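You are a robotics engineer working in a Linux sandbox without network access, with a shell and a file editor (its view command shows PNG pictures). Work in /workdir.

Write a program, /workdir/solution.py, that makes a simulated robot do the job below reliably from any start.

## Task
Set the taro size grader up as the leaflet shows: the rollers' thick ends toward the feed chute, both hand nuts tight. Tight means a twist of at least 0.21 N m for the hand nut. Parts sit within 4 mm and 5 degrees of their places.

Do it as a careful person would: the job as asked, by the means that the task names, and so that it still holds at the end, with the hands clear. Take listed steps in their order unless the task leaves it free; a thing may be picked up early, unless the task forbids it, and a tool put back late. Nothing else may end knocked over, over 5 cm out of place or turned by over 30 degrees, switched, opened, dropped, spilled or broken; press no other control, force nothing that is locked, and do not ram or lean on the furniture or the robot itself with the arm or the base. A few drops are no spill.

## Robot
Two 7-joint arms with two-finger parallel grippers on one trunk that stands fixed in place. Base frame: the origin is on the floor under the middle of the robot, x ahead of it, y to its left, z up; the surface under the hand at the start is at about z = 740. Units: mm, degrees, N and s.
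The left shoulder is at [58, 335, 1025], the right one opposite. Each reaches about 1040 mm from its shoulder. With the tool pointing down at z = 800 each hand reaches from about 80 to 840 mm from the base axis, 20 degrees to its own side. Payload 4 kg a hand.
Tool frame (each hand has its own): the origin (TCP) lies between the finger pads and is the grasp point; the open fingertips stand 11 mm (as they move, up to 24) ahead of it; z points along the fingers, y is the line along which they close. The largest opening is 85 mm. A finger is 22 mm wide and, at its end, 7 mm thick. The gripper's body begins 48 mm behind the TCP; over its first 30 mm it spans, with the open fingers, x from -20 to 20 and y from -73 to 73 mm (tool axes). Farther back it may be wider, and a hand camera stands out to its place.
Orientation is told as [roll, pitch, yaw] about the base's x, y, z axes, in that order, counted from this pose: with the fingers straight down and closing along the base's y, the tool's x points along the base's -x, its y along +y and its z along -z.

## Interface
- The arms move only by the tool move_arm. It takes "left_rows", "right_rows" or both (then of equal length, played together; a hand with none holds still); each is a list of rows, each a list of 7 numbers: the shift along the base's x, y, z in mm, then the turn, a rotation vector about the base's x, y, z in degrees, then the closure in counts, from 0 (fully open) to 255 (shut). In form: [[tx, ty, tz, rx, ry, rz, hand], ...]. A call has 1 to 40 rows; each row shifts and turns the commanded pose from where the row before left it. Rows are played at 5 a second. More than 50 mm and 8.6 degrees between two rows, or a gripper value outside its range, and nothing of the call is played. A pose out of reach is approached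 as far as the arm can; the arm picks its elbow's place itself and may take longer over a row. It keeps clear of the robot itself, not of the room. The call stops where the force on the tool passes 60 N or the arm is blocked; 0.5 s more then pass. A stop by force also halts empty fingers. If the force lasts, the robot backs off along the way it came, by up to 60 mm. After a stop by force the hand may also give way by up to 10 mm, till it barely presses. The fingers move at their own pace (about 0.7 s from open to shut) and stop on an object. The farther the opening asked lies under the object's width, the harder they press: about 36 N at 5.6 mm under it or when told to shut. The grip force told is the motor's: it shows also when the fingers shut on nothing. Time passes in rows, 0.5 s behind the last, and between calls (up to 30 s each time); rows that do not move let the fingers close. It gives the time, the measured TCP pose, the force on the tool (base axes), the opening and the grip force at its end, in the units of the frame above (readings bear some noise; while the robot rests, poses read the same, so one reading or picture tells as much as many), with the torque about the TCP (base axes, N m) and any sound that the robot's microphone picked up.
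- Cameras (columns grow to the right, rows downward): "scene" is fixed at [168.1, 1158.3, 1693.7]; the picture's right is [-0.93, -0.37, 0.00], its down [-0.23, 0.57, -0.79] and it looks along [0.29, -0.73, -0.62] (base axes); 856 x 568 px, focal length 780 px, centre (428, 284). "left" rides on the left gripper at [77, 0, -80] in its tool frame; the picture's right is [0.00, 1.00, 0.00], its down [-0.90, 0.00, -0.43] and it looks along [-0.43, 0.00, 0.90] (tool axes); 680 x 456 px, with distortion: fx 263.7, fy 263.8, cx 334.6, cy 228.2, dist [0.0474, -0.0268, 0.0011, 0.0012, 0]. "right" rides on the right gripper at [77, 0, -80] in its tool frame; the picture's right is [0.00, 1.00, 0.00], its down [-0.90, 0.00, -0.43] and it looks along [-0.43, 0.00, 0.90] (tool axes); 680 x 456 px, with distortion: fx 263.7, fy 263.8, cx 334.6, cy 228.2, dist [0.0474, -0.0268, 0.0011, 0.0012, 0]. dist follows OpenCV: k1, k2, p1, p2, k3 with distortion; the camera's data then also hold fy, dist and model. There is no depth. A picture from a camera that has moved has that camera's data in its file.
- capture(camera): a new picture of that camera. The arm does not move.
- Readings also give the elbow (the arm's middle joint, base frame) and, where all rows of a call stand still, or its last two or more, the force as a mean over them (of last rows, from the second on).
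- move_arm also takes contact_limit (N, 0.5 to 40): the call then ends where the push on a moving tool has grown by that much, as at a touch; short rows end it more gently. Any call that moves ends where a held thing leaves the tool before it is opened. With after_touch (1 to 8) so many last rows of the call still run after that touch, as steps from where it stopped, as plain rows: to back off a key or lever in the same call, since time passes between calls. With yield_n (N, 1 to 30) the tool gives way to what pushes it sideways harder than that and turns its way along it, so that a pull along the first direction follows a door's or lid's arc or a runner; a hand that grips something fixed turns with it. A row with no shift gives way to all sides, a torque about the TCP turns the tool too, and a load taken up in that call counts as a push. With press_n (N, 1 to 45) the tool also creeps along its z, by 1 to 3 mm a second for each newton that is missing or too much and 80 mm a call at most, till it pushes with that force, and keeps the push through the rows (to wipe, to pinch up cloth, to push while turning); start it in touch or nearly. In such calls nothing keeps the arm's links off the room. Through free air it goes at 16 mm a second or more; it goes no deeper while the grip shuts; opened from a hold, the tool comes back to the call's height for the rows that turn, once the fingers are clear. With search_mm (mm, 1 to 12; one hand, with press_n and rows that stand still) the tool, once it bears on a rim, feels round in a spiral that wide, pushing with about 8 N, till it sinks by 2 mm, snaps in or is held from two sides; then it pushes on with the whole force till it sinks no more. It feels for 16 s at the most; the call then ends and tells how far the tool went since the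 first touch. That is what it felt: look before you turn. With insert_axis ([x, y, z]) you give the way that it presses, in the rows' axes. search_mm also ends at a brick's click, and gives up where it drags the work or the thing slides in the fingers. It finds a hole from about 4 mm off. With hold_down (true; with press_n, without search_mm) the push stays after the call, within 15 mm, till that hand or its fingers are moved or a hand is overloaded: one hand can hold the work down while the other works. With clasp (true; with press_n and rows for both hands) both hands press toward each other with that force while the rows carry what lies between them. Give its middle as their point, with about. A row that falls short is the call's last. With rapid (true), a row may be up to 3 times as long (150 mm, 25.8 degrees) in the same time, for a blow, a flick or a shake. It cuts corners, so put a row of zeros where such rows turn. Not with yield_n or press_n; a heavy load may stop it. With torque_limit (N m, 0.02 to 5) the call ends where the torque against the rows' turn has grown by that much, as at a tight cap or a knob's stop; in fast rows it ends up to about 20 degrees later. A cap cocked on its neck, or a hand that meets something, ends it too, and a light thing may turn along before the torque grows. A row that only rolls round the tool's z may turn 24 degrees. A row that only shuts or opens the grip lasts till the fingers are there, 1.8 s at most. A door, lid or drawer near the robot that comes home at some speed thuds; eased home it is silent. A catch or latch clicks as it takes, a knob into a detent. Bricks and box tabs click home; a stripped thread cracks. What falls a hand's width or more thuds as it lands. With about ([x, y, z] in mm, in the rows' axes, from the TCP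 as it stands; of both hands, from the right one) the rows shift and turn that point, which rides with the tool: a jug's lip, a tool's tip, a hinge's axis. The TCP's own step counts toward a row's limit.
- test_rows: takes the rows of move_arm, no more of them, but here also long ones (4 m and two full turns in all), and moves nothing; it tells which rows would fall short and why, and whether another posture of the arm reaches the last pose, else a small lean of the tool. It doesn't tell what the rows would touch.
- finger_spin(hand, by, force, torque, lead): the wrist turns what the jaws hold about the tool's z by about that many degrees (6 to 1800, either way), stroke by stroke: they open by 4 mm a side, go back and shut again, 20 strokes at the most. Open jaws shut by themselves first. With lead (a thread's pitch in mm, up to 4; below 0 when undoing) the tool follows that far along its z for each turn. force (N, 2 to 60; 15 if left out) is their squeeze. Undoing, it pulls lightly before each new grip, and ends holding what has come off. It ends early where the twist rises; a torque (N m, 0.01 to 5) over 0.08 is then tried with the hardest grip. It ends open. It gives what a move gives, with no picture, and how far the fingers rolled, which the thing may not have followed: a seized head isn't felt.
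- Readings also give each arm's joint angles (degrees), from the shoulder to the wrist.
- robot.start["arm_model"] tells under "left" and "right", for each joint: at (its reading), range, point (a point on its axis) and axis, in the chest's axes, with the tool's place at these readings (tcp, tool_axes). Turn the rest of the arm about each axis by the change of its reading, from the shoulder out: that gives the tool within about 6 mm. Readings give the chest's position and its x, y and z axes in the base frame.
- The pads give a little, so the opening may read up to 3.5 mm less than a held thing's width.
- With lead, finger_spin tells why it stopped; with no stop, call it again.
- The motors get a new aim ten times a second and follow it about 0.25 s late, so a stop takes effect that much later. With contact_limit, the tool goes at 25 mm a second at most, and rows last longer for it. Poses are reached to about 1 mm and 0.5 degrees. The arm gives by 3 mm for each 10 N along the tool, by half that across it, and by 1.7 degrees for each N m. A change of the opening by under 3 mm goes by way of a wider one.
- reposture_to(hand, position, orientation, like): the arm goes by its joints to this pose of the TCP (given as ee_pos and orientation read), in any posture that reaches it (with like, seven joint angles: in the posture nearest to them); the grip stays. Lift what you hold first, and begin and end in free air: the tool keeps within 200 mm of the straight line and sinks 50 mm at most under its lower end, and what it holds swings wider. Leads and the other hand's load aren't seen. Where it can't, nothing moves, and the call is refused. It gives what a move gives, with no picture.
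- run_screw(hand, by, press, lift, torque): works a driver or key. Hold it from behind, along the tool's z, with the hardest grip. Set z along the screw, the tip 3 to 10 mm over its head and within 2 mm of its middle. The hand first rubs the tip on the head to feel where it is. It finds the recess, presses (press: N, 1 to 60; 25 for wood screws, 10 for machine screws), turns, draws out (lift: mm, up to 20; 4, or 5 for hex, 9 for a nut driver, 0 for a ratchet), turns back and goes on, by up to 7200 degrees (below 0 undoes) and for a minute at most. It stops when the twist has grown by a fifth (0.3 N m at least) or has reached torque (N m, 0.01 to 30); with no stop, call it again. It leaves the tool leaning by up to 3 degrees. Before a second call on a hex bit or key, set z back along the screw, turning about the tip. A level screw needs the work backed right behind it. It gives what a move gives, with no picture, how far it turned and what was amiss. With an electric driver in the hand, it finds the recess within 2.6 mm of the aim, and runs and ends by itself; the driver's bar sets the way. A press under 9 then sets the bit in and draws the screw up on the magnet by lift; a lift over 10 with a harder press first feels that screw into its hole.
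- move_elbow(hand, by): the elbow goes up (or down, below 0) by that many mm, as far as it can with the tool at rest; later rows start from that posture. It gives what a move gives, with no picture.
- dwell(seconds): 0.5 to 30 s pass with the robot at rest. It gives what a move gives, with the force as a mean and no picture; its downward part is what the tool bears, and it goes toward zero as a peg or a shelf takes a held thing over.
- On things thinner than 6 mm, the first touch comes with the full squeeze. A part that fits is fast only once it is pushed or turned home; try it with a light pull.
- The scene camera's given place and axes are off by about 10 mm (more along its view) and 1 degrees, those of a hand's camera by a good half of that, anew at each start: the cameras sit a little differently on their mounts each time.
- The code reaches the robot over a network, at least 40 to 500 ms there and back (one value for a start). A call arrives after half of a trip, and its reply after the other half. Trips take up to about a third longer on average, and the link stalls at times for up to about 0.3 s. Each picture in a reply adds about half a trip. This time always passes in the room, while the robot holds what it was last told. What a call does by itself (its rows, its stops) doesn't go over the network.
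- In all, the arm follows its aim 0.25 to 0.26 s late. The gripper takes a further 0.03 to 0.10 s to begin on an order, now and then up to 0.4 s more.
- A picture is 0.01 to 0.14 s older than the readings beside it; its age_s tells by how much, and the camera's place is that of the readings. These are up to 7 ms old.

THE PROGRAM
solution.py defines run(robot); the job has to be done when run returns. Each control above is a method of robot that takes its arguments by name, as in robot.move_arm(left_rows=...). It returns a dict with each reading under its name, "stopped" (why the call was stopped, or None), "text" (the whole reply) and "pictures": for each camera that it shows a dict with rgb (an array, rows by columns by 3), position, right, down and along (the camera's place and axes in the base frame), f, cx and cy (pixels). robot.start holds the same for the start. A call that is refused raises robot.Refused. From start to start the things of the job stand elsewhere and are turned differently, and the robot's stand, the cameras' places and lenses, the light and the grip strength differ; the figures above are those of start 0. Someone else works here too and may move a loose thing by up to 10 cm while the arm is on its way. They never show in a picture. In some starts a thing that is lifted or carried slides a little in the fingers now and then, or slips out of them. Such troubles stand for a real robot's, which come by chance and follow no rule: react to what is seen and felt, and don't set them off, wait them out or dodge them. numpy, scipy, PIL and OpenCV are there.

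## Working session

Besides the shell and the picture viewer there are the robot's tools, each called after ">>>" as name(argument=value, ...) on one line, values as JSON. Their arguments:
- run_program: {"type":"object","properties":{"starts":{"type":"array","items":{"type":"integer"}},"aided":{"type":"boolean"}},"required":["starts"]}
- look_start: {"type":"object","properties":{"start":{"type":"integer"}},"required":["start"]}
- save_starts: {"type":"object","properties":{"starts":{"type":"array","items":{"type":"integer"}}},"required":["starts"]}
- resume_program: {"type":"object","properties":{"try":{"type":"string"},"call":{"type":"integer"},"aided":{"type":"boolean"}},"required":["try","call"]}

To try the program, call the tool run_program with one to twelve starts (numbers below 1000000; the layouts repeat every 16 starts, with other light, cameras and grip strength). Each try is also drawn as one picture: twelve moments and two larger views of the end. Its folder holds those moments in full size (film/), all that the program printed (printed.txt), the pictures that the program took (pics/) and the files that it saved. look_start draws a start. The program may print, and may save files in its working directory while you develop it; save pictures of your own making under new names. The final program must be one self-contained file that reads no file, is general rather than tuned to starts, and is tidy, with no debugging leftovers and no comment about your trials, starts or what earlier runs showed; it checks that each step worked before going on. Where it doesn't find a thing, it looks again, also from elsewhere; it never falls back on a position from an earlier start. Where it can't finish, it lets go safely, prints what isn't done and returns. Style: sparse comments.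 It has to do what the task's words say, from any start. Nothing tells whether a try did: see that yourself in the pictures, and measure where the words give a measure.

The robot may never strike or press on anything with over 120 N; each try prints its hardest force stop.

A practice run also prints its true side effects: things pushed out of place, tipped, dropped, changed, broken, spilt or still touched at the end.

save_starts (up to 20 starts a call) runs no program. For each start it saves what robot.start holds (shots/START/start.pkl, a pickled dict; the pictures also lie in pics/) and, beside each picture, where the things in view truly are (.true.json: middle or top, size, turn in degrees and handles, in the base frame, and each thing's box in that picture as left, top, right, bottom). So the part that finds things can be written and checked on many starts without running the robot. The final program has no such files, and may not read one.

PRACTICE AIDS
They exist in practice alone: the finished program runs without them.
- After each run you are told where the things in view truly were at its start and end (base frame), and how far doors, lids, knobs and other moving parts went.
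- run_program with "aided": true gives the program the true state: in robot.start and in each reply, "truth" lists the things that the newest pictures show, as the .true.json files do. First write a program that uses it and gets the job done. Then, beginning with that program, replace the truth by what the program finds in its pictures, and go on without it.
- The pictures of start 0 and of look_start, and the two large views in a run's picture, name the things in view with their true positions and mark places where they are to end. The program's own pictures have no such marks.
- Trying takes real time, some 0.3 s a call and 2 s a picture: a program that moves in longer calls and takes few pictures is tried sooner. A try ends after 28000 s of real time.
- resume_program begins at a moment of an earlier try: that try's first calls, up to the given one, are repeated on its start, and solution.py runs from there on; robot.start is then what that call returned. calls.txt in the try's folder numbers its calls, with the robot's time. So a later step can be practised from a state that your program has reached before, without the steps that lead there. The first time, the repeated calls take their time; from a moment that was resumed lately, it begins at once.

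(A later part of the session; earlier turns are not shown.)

>>> run_program(starts=[114,118,119,120,121,122,123,124,125,126,127,128])

```text
start 114: the program ran to its end; ended at 1453 s after 512 calls; force stops 0; side effects: none; picture: runs/036_start114/film.png
truly, at the start (base frame, mm): green grade cup middle [631.0, -232.0, 768.0], turned -108.0 degrees; yellow grade cup middle [480.0, -384.0, 768.0], turned -5.0 degrees; orange grade cup middle [762.0, -304.0, 768.0], turned 8.0 degrees; red grade cup middle [376.0, -151.0, 768.0], turned -163.0 degrees; stepped roller middle [484.0, 45.0, 770.0], turned -90.0 degrees; keeper bar middle [554.0, 411.0, 745.0], turned -85.0 degrees; stepped roller middle [556.0, 45.0, 770.0], turned -90.0 degrees; keeper bar middle [387.0, 69.0, 745.0], turned -158.0 degrees; feed chute middle [858.0, 389.0, 766.0], turned -139.0 degrees; hand nut middle [568.0, 338.0, 749.0], turned -172.0 degrees; hand nut middle [432.0, 425.0, 749.0], turned 79.0 degrees; roller rest middle [519.0, 45.0, 756.0], turned -90.0 degrees
truly, at the end (base frame, mm): green grade cup middle [695.0, 151.0, 774.0], turned -89.0 degrees; yellow grade cup middle [694.0, 67.0, 774.0], turned 90.0 degrees; orange grade cup middle [694.0, -17.0, 774.0], turned 90.0 degrees; red grade cup middle [694.0, -103.0, 774.0], turned 89.0 degrees; stepped roller middle [729.0, 23.0, 858.0], turned -90.0 degrees; keeper bar middle [693.0, 203.0, 870.0], turned -90.0 degrees; stepped roller middle [660.0, 24.0, 858.0], turned -90.0 degrees; keeper bar middle [693.0, -154.0, 870.0], turned 90.0 degrees; feed chute middle [694.0, 272.0, 903.0], turned -90.0 degrees; hand nut middle [624.0, -154.0, 884.0], turned -66.0 degrees; hand nut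 middle [624.0, 204.0, 884.0], turned 115.0 degrees
setback: the fingers did not close on it
The grader is set up.

start 118: the simulator could not run this start; take another

start 119: the program ran to its end; ended at 1367 s after 451 calls; force stops 0; side effects: none; picture: runs/036_start119/film.png
truly, at the start (base frame, mm): green grade cup middle [724.0, -387.0, 768.0], turned -110.0 degrees; yellow grade cup middle [438.0, -528.0, 768.0], turned 17.0 degrees; orange grade cup middle [676.0, -530.0, 768.0], turned 171.0 degrees; red grade cup middle [475.0, -353.0, 768.0], turned -78.0 degrees; stepped roller middle [465.0, -41.0, 770.0], turned -94.0 degrees; keeper bar middle [355.0, 265.0, 745.0], turned 6.0 degrees; stepped roller middle [537.0, -45.0, 770.0], turned -94.0 degrees; keeper bar middle [534.0, 259.0, 745.0], turned -128.0 degrees; feed chute middle [615.0, 434.0, 766.0], turned 122.0 degrees; hand nut middle [667.0, 260.0, 749.0], turned -171.0 degrees; hand nut middle [332.0, 42.0, 749.0], turned 170.0 degrees; roller rest middle [500.0, -43.0, 756.0], turned -94.0 degrees
truly, at the end (base frame, mm): green grade cup middle [695.0, 53.0, 774.0], turned -90.0 degrees; yellow grade cup middle [695.0, -34.0, 774.0], turned 90.0 degrees; orange grade cup middle [695.0, -118.0, 774.0], turned -90.0 degrees; red grade cup middle [695.0, -202.0, 774.0], turned -90.0 degrees; stepped roller middle [660.0, -76.0, 858.0], turned -90.0 degrees; keeper bar middle [694.0, -253.0, 870.0], turned -90.0 degrees; stepped roller middle [729.0, -77.0, 858.0], turned -90.0 degrees; keeper bar middle [694.0, 105.0, 870.0], turned -90.0 degrees; feed chute middle [694.0, 173.0, 903.0], turned -90.0 degrees; hand nut middle [624.0,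 -254.0, 884.0], turned 167.0 degrees; hand nut middle [624.0, 104.0, 884.0], turned -179.0 degrees
The grader is set up.

start 120: the program ran to its end; ended at 1573 s after 514 calls; force stops 0; side effects: none; picture: runs/036_start120/film.png
truly, at the start (base frame, mm): green grade cup middle [732.0, -238.0, 768.0], turned -112.0 degrees; yellow grade cup middle [555.0, -426.0, 768.0], turned 168.0 degrees; orange grade cup middle [719.0, -393.0, 768.0], turned 33.0 degrees; red grade cup middle [464.0, -260.0, 768.0], turned -103.0 degrees; stepped roller middle [483.0, 50.0, 770.0], turned -92.0 degrees; keeper bar middle [346.0, 204.0, 745.0], turned -131.0 degrees; stepped roller middle [555.0, 48.0, 770.0], turned -92.0 degrees; keeper bar middle [431.0, 368.0, 745.0], turned -118.0 degrees; feed chute middle [705.0, 389.0, 766.0], turned 86.0 degrees; hand nut middle [396.0, 103.0, 749.0], turned 97.0 degrees; hand nut middle [488.0, 485.0, 749.0], turned -86.0 degrees; roller rest middle [518.0, 49.0, 756.0], turned -92.0 degrees
truly, at the end (base frame, mm): green grade cup middle [694.0, 153.0, 774.0], turned -90.0 degrees; yellow grade cup middle [694.0, 68.0, 774.0], turned -90.0 degrees; orange grade cup middle [694.0, -18.0, 774.0], turned 90.0 degrees; red grade cup middle [695.0, -103.0, 774.0], turned -90.0 degrees; stepped roller middle [660.0, 25.0, 858.0], turned -90.0 degrees; keeper bar middle [695.0, -154.0, 870.0], turned 90.0 degrees; stepped roller middle [729.0, 23.0, 858.0], turned -90.0 degrees; keeper bar middle [694.0, 204.0, 870.0], turned -90.0 degrees; feed chute middle [694.0, 273.0, 903.0], turned -90.0 degrees; hand nut middle [624.0, -154.0, 884.0], turned -69.0 degrees; hand nut middle [624.0, 204.0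, 884.0], turned -11.0 degrees
setback: stopped in row 9 (left hand): the held thing left the tool
setback: stopped in row 9 (right hand): the held thing left the tool
setback: stopped in row 7 (left hand): the held thing left the tool
The grader is set up.

start 121: the program ran to its end; ended at 1299 s after 408 calls; force stops 0; side effects: none; picture: runs/036_start121/film.png
truly, at the start (base frame, mm): green grade cup middle [694.0, -226.0, 768.0], turned -74.0 degrees; yellow grade cup middle [464.0, -377.0, 768.0], turned -64.0 degrees; orange grade cup middle [658.0, -398.0, 768.0], turned -62.0 degrees; red grade cup middle [476.0, -214.0, 768.0], turned 116.0 degrees; stepped roller middle [486.0, 69.0, 770.0], turned -90.0 degrees; keeper bar middle [590.0, 393.0, 745.0], turned -55.0 degrees; stepped roller middle [558.0, 68.0, 770.0], turned -90.0 degrees; keeper bar middle [425.0, 371.0, 745.0], turned -24.0 degrees; feed chute middle [785.0, 468.0, 766.0], turned 55.0 degrees; hand nut middle [541.0, 561.0, 749.0], turned 95.0 degrees; hand nut middle [420.0, 10.0, 749.0], turned 168.0 degrees; roller rest middle [521.0, 69.0, 756.0], turned -90.0 degrees
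truly, at the end (base frame, mm): green grade cup middle [695.0, 151.0, 774.0], turned -90.0 degrees; yellow grade cup middle [694.0, 69.0, 774.0], turned 90.0 degrees; orange grade cup middle [694.0, -17.0, 774.0], turned 90.0 degrees; red grade cup middle [694.0, -103.0, 774.0], turned 90.0 degrees; stepped roller middle [729.0, 25.0, 858.0], turned -90.0 degrees; keeper bar middle [693.0, 204.0, 870.0], turned -90.0 degrees; stepped roller middle [660.0, 23.0, 858.0], turned -90.0 degrees; keeper bar middle [693.0, -153.0, 870.0], turned 90.0 degrees; feed chute middle [694.0, 273.0, 903.0], turned -90.0 degrees; hand nut middle [624.0, 204.0, 884.0], turned 138.0 degrees; hand nut middle [624.0, -154.0, 884.0], turned 41.0 degrees; roller rest middle [521.0, 69.0, 756.0], turned -90.0 degrees
The grader is set up.

start 122: the program ran to its end; ended at 1300 s after 439 calls; force stops 0; side effects: none; picture: runs/036_start122/film.png
truly, at the start (base frame, mm): green grade cup middle [757.0, -364.0, 768.0], turned -99.0 degrees; yellow grade cup middle [529.0, -518.0, 768.0], turned -17.0 degrees; orange grade cup middle [811.0, -514.0, 768.0], turned 123.0 degrees; red grade cup middle [474.0, -360.0, 768.0], turned 43.0 degrees; stepped roller middle [463.0, 14.0, 770.0], turned -100.0 degrees; keeper bar middle [743.0, 323.0, 745.0], turned 174.0 degrees; stepped roller middle [534.0, 2.0, 770.0], turned -100.0 degrees; keeper bar middle [511.0, 332.0, 745.0], turned -88.0 degrees; feed chute middle [552.0, 430.0, 766.0], turned 75.0 degrees; hand nut middle [397.0, 263.0, 749.0], turned 17.0 degrees; hand nut middle [653.0, 255.0, 749.0], turned -147.0 degrees; roller rest middle [497.0, 8.0, 756.0], turned -100.0 degrees
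truly, at the end (base frame, mm): green grade cup middle [694.0, 52.0, 774.0], turned -90.0 degrees; yellow grade cup middle [695.0, -33.0, 774.0], turned 90.0 degrees; orange grade cup middle [695.0, -117.0, 774.0], turned 90.0 degrees; red grade cup middle [694.0, -203.0, 774.0], turned 89.0 degrees; stepped roller middle [729.0, -77.0, 858.0], turned -90.0 degrees; keeper bar middle [694.0, -253.0, 870.0], turned -90.0 degrees; stepped roller middle [659.0, -76.0, 858.0], turned -90.0 degrees; keeper bar middle [693.0, 104.0, 870.0], turned -90.0 degrees; feed chute middle [694.0, 173.0, 903.0], turned -90.0 degrees; hand nut middle [624.0, 104.0, 884.0], turned 45.0 degrees; hand nut middle [624.0, -254.0, 884.0], turned 5.0 degrees
The grader is set up.

start 123: the program ran to its end; ended at 1396 s after 427 calls; force stops 0; side effects: none; picture: runs/036_start123/film.png
truly, at the start (base frame, mm): green grade cup middle [802.0, -388.0, 768.0], turned -95.0 degrees; yellow grade cup middle [614.0, -534.0, 768.0], turned 101.0 degrees; orange grade cup middle [555.0, -409.0, 768.0], turned -104.0 degrees; red grade cup middle [390.0, -359.0, 768.0], turned -162.0 degrees; stepped roller middle [470.0, -39.0, 770.0], turned -86.0 degrees; keeper bar middle [475.0, 209.0, 745.0], turned 104.0 degrees; stepped roller middle [542.0, -34.0, 770.0], turned -86.0 degrees; keeper bar middle [628.0, 320.0, 745.0], turned -158.0 degrees; feed chute middle [754.0, 351.0, 766.0], turned -118.0 degrees; hand nut middle [356.0, -9.0, 749.0], turned -33.0 degrees; hand nut middle [457.0, 358.0, 749.0], turned -129.0 degrees; roller rest middle [505.0, -37.0, 756.0], turned -86.0 degrees
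truly, at the end (base frame, mm): green grade cup middle [694.0, 52.0, 774.0], turned -90.0 degrees; yellow grade cup middle [694.0, -32.0, 774.0], turned -90.0 degrees; orange grade cup middle [695.0, -118.0, 774.0], turned 90.0 degrees; red grade cup middle [694.0, -203.0, 774.0], turned -90.0 degrees; stepped roller middle [659.0, -76.0, 858.0], turned -90.0 degrees; keeper bar middle [694.0, -254.0, 870.0], turned 90.0 degrees; stepped roller middle [728.0, -77.0, 858.0], turned -90.0 degrees; keeper bar middle [694.0, 105.0, 870.0], turned -90.0 degrees; feed chute middle [694.0, 174.0, 903.0], turned -90.0 degrees; hand nut middle [624.0, -254.0, 884.0], turned -140.0 degrees; hand nut middle [624.0, 104.0, 884.0], turned -64.0 degrees
setback: things are not where they were
The grader is set up.

start 124: the program ran to its end; ended at 1207 s after 409 calls; force stops 0; side effects: none; picture: runs/036_start124/film.png
truly, at the start (base frame, mm): green grade cup middle [705.0, -240.0, 768.0], turned -97.0 degrees; yellow grade cup middle [546.0, -418.0, 768.0], turned 23.0 degrees; orange grade cup middle [760.0, -417.0, 768.0], turned -39.0 degrees; red grade cup middle [500.0, -252.0, 768.0], turned -86.0 degrees; stepped roller middle [487.0, 9.0, 770.0], turned -93.0 degrees; keeper bar middle [603.0, 368.0, 745.0], turned 66.0 degrees; stepped roller middle [559.0, 5.0, 770.0], turned -93.0 degrees; keeper bar middle [370.0, 315.0, 745.0], turned 41.0 degrees; feed chute middle [754.0, 409.0, 766.0], turned -80.0 degrees; hand nut middle [527.0, 257.0, 749.0], turned -81.0 degrees; hand nut middle [411.0, -68.0, 749.0], turned 100.0 degrees; roller rest middle [522.0, 7.0, 756.0], turned -93.0 degrees
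truly, at the end (base frame, mm): green grade cup middle [695.0, 150.0, 774.0], turned -90.0 degrees; yellow grade cup middle [695.0, 69.0, 774.0], turned 90.0 degrees; orange grade cup middle [695.0, -18.0, 774.0], turned -90.0 degrees; red grade cup middle [693.0, -102.0, 774.0], turned -90.0 degrees; stepped roller middle [729.0, 24.0, 858.0], turned -90.0 degrees; keeper bar middle [693.0, 204.0, 870.0], turned 90.0 degrees; stepped roller middle [660.0, 25.0, 858.0], turned -90.0 degrees; keeper bar middle [694.0, -154.0, 870.0], turned -90.0 degrees; feed chute middle [694.0, 273.0, 903.0], turned -90.0 degrees; hand nut middle [624.0, 204.0, 884.0], turned -40.0 degrees
The grader is set up.

start 125: the program ran to its end; ended at 1233 s after 415 calls; force stops 0; side effects: none; picture: runs/036_start125/film.png
truly, at the start (base frame, mm): green grade cup middle [673.0, -339.0, 768.0], turned -70.0 degrees; yellow grade cup middle [494.0, -490.0, 768.0], turned -30.0 degrees; orange grade cup middle [714.0, -502.0, 768.0], turned -98.0 degrees; red grade cup middle [425.0, -328.0, 768.0], turned 179.0 degrees; stepped roller middle [482.0, -53.0, 770.0], turned -89.0 degrees; keeper bar middle [651.0, 286.0, 745.0], turned 69.0 degrees; stepped roller middle [554.0, -51.0, 770.0], turned -89.0 degrees; keeper bar middle [343.0, 222.0, 745.0], turned 84.0 degrees; feed chute middle [635.0, 457.0, 766.0], turned 179.0 degrees; hand nut middle [376.0, 16.0, 749.0], turned -89.0 degrees; hand nut middle [522.0, 391.0, 749.0], turned -14.0 degrees; roller rest middle [517.0, -52.0, 756.0], turned -89.0 degrees
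truly, at the end (base frame, mm): green grade cup middle [694.0, 52.0, 774.0], turned -89.0 degrees; yellow grade cup middle [695.0, -32.0, 774.0], turned 90.0 degrees; stepped roller middle [659.0, -77.0, 858.0], turned -90.0 degrees; keeper bar middle [694.0, 105.0, 870.0], turned 90.0 degrees; stepped roller middle [729.0, -76.0, 858.0], turned -90.0 degrees; feed chute middle [694.0, 173.0, 903.0], turned -90.0 degrees; hand nut middle [624.0, 104.0, 884.0], turned 25.0 degrees
The grader is set up.

start 126: the program ran to its end; ended at 1329 s after 444 calls; force stops 0; side effects: none; picture: runs/036_start126/film.png
truly, at the start (base frame, mm): green grade cup middle [602.0, -255.0, 768.0], turned -92.0 degrees; yellow grade cup middle [453.0, -432.0, 768.0], turned 41.0 degrees; orange grade cup middle [696.0, -400.0, 768.0], turned -63.0 degrees; red grade cup middle [360.0, -202.0, 768.0], turned 94.0 degrees; stepped roller middle [465.0, 66.0, 770.0], turned -85.0 degrees; keeper bar middle [382.0, 347.0, 745.0], turned 76.0 degrees; stepped roller middle [537.0, 73.0, 770.0], turned -85.0 degrees; keeper bar middle [552.0, 405.0, 745.0], turned -154.0 degrees; feed chute middle [727.0, 397.0, 766.0], turned 170.0 degrees; hand nut middle [732.0, 532.0, 749.0], turned 68.0 degrees; hand nut middle [788.0, 119.0, 750.0], turned 149.0 degrees; roller rest middle [500.0, 69.0, 756.0], turned -85.0 degrees
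truly, at the end (base frame, mm): green grade cup middle [695.0, 152.0, 774.0], turned -90.0 degrees; yellow grade cup middle [695.0, 69.0, 774.0], turned 90.0 degrees; orange grade cup middle [695.0, -17.0, 774.0], turned 90.0 degrees; red grade cup middle [694.0, -102.0, 774.0], turned 90.0 degrees; stepped roller middle [729.0, 24.0, 858.0], turned -90.0 degrees; keeper bar middle [695.0, -154.0, 870.0], turned -90.0 degrees; stepped roller middle [660.0, 25.0, 858.0], turned -90.0 degrees; keeper bar middle [693.0, 204.0, 870.0], turned -90.0 degrees; feed chute middle [694.0, 272.0, 903.0], turned -90.0 degrees; hand nut middle [624.0, 204.0, 884.0], turned 73.0 degrees; hand nut middle [624.0, -154.0, 884.0], turned 132.0 degrees; roller rest middle [500.0, 69.0, 756.0], turned -85.0 degrees
setback: it has left the fingers
The grader is set up.

start 127: the program ran to its end; ended at 1321 s after 444 calls; force stops 0; side effects: none; picture: runs/036_start127/film.png
truly, at the start (base frame, mm): green grade cup middle [733.0, -356.0, 768.0], turned -122.0 degrees; yellow grade cup middle [548.0, -531.0, 768.0], turned 150.0 degrees; orange grade cup middle [694.0, -556.0, 768.0], turned 94.0 degrees; red grade cup middle [512.0, -335.0, 768.0], turned -112.0 degrees; stepped roller middle [475.0, -49.0, 770.0], turned -87.0 degrees; keeper bar middle [470.0, 396.0, 745.0], turned 69.0 degrees; stepped roller middle [547.0, -45.0, 770.0], turned -87.0 degrees; keeper bar middle [500.0, 216.0, 745.0], turned -74.0 degrees; feed chute middle [830.0, 290.0, 766.0], turned 75.0 degrees; hand nut middle [468.0, 313.0, 749.0], turned 134.0 degrees; hand nut middle [398.0, 34.0, 749.0], turned -53.0 degrees; roller rest middle [510.0, -47.0,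 756.0], turned -87.0 degrees
truly, at the end (base frame, mm): green grade cup middle [695.0, 52.0, 774.0], turned -89.0 degrees; yellow grade cup middle [694.0, -33.0, 774.0], turned -90.0 degrees; orange grade cup middle [695.0, -117.0, 774.0], turned 90.0 degrees; red grade cup middle [694.0, -202.0, 774.0], turned -91.0 degrees; stepped roller middle [659.0, -76.0, 858.0], turned -90.0 degrees; keeper bar middle [694.0, 105.0, 870.0], turned 90.0 degrees; stepped roller middle [729.0, -77.0, 858.0], turned -90.0 degrees; keeper bar middle [695.0, -253.0, 870.0], turned -90.0 degrees; feed chute middle [694.0, 173.0, 903.0], turned -90.0 degrees; hand nut middle [624.0, 104.0, 884.0], turned 8.0 degrees; hand nut middle [624.0, -254.0, 884.0], turned -4.0 degrees
The grader is set up.

start 128: the program ran to its end; ended at 1416 s after 496 calls; force stops 0; side effects: none; picture: runs/036_start128/film.png
truly, at the start (base frame, mm): green grade cup middle [775.0, -267.0, 768.0], turned -150.0 degrees; yellow grade cup middle [556.0, -425.0, 768.0], turned 127.0 degrees; orange grade cup middle [795.0, -438.0, 768.0], turned -19.0 degrees; red grade cup middle [581.0, -241.0, 768.0], turned 68.0 degrees; stepped roller middle [484.0, 43.0, 770.0], turned -87.0 degrees; keeper bar middle [393.0, 346.0, 745.0], turned 72.0 degrees; stepped roller middle [556.0, 46.0, 770.0], turned -87.0 degrees; keeper bar middle [643.0, 523.0, 745.0], turned 64.0 degrees; feed chute middle [688.0, 382.0, 766.0], turned -159.0 degrees; hand nut middle [355.0, 126.0, 749.0], turned -1.0 degrees; hand nut middle [405.0, 20.0, 749.0], turned 142.0 degrees; roller rest middle [519.0, 44.0, 756.0], turned -87.0 degrees
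truly, at the end (base frame, mm): green grade cup middle [695.0, 152.0, 774.0], turned -90.0 degrees; yellow grade cup middle [694.0, 68.0, 774.0], turned -90.0 degrees; orange grade cup middle [695.0, -18.0, 774.0], turned 90.0 degrees; red grade cup middle [694.0, -102.0, 774.0], turned 90.0 degrees; stepped roller middle [659.0, 24.0, 858.0], turned -90.0 degrees; keeper bar middle [693.0, 204.0, 870.0], turned 90.0 degrees; stepped roller middle [729.0, 24.0, 858.0], turned -90.0 degrees; keeper bar middle [694.0, -153.0, 870.0], turned 90.0 degrees; feed chute middle [694.0, 273.0, 903.0], turned -90.0 degrees; hand nut middle [624.0, 204.0, 884.0], turned 26.0 degrees
setback: things are not where they were
The grader is set up.
```

```bash
cd /workdir && cmp solution.py /tmp/final_036.py && echo same && python3 dev/near.py 036_start124:624,-154,884 036_start125:624,-254,884 036_start128:624,-154,884; cat dev/near.py
```

```text
same
036_start124 last picture /workdir/runs/036_start124/pics/461_left.png
036_start125 last picture /workdir/runs/036_start125/pics/468_left.png
036_start128 last picture /workdir/runs/036_start128/pics/550_left.png
# the last pictures of a run that have a given point in view
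import sys,glob,json,cv2,numpy as np
rows=[]
for a in sys.argv[1:]:
    r,p=a.split(':'); p=np.array(list(map(float,p.split(',')))); got=[]
    for f in sorted(glob.glob(f'/workdir/runs/{r}/pics/*.png'),key=lambda p:int(p.split('/')[-1].split('_')[0])):
        if 'scene' in f: continue
        j=json.load(open(f[:-3]+'json')); d=p-j['position']; z=d@j['along']
        u,v=j['cx']+j['f']*(d@j['right'])/z,j['cy']+j['f']*(d@j['down'])/z
        if z>0 and 15<u<665 and 15<v<330: got.append(f)
    row=[cv2.resize(cv2.imread(f),(510,342),interpolation=cv2.INTER_AREA) for f in got[-3:]]
    for im,f in zip(row,got[-3:]): cv2.putText(im,r+' '+f.split('/')[-1],(5,20),0,.6,(0,255,255),2)
    rows.append(np.hstack(row)); print(r,'last picture',sorted(glob.glob(f'/workdir/runs/{r}/pics/*.png'))[-1])
cv2.imwrite('/tmp/a.png',np.vstack(rows))
```

View /tmp/a.png

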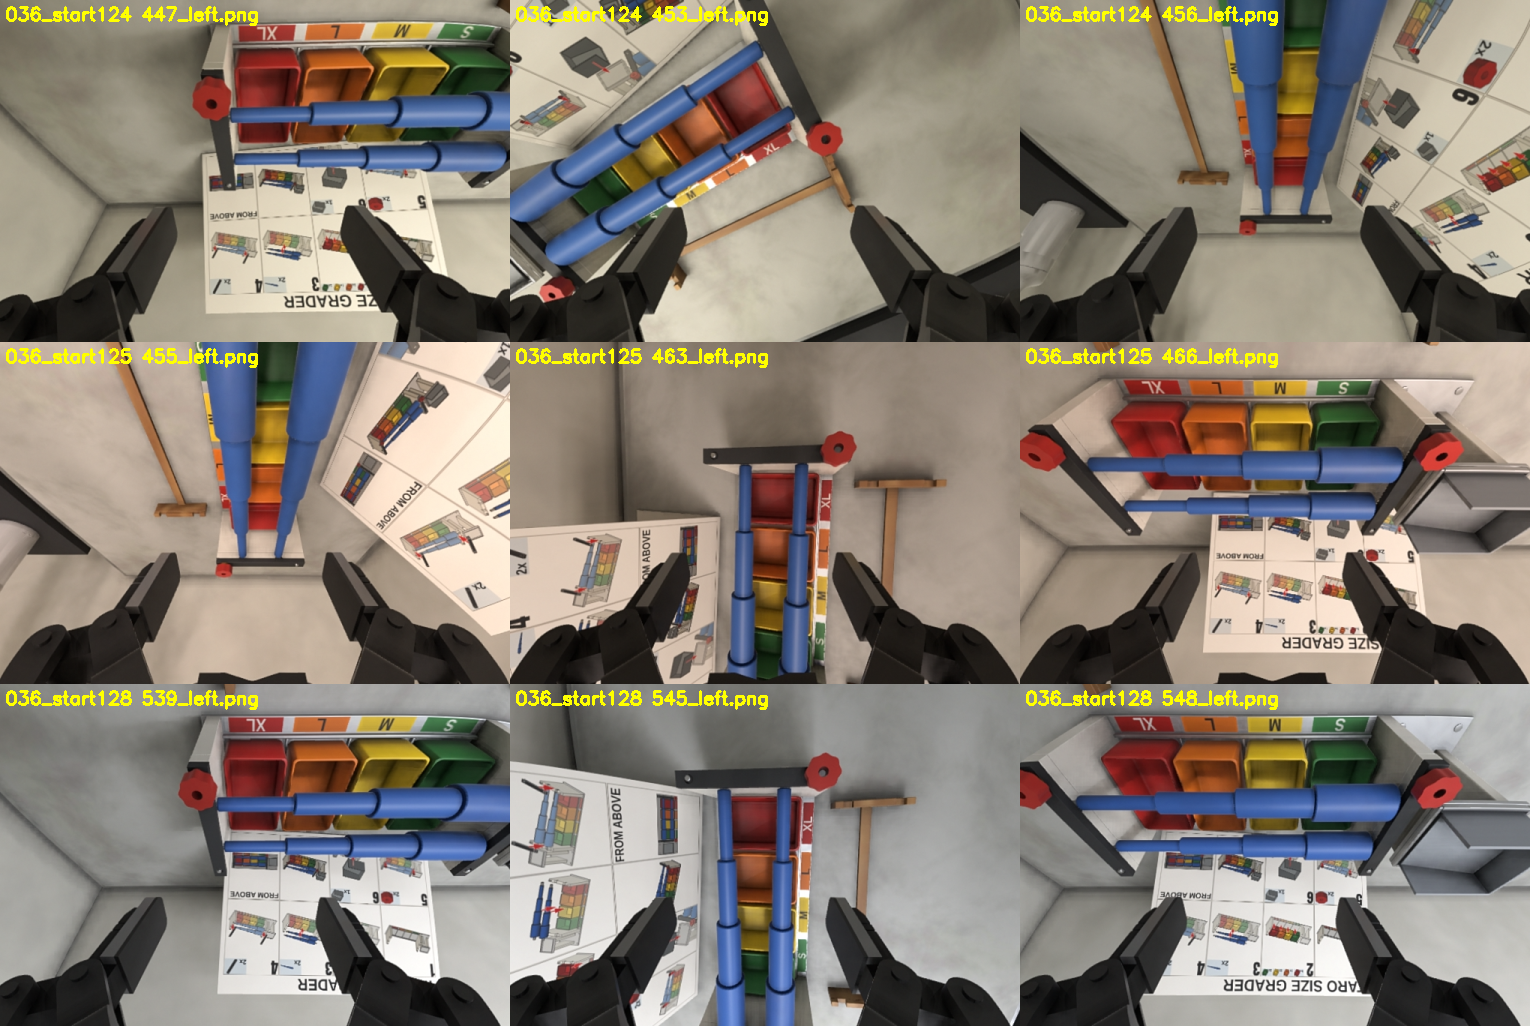

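```bash
cd /workdir && python3 -m py_compile solution.py && echo compiles; grep -nE "truth|open\(|imwrite|imread|pickle|np\.load|np\.save|\.true|TODO|debug" solution.py | head -20; echo ---; grep -nE "^(import|from) " solution.py; echo ---; grep -n "#" solution.py | head -40; echo ---; for d in runs/036_start*; do echo "== $d"; cat $d/printed.txt; done
```

```text
compiles
1420:    def in_the_open(self, T):
1431:            if self.in_the_open(out):
1506:        if not hand.in_the_open(T):
1847:            if self.hand(arm).in_the_open(there):
1995:        elif not self.hand(arm).in_the_open(arm.aim):
---
5:import itertools
6:from collections import namedtuple
7:from functools import cached_property, lru_cache
9:import cv2
10:import numpy as np
11:from numpy.linalg import inv, norm
12:from scipy.ndimage import map_coordinates
13:from scipy.spatial.transform import Rotation
---
20:# ---------------------------------------------------------------- geometry
199:# ---------------------------------------------------------------- the grader, its parts and the hand
313:# ---------------------------------------------------------------- pictures
571:# ---------------------------------------------------------------- finding things
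772:# ---------------------------------------------------------------- the arms
979:# ---------------------------------------------------------------- how the parts are held and where they belong
981:# tool: the tool's pose in the part's frame while it holds it; taking: the same before the fingers shut.
983:# rescues: grasps that only serve to move it out of an awkward place; alike: turns that leave it looking the same;
984:# rests: the ways it usually lies; stands: the ways it may be put on the bench, the upright one first;
985:# mistaken: poses easily taken for the right one; marks: points that tell where it is;
986:# entry: its height over its seat when it could first touch; play: how exactly it has to be aimed.
1098:# The leaflet's steps: the kind of part, and its place in the grader's frame.
1136:# ---------------------------------------------------------------- what stands where
1363:# ---------------------------------------------------------------- planning
1683:# ---------------------------------------------------------------- the job
1704:    # moving and looking
1813:    # handling a part
1927:                if retry and not on_stud:  # feeling round leaves a part at the far end of its play
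2001:    # the steps
---
== runs/036_start114
setback: the fingers did not close on it
The grader is set up.
== runs/036_start119
The grader is set up.
== runs/036_start120
setback: stopped in row 9 (left hand): the held thing left the tool
setback: stopped in row 9 (right hand): the held thing left the tool
setback: stopped in row 7 (left hand): the held thing left the tool
The grader is set up.
== runs/036_start121
The grader is set up.
== runs/036_start122
The grader is set up.
== runs/036_start123
setback: things are not where they were
The grader is set up.
== runs/036_start124
The grader is set up.
== runs/036_start125
The grader is set up.
== runs/036_start126
setback: it has left the fingers
The grader is set up.
== runs/036_start127
The grader is set up.
== runs/036_start128
setback: things are not where they were
The grader is set up.
```

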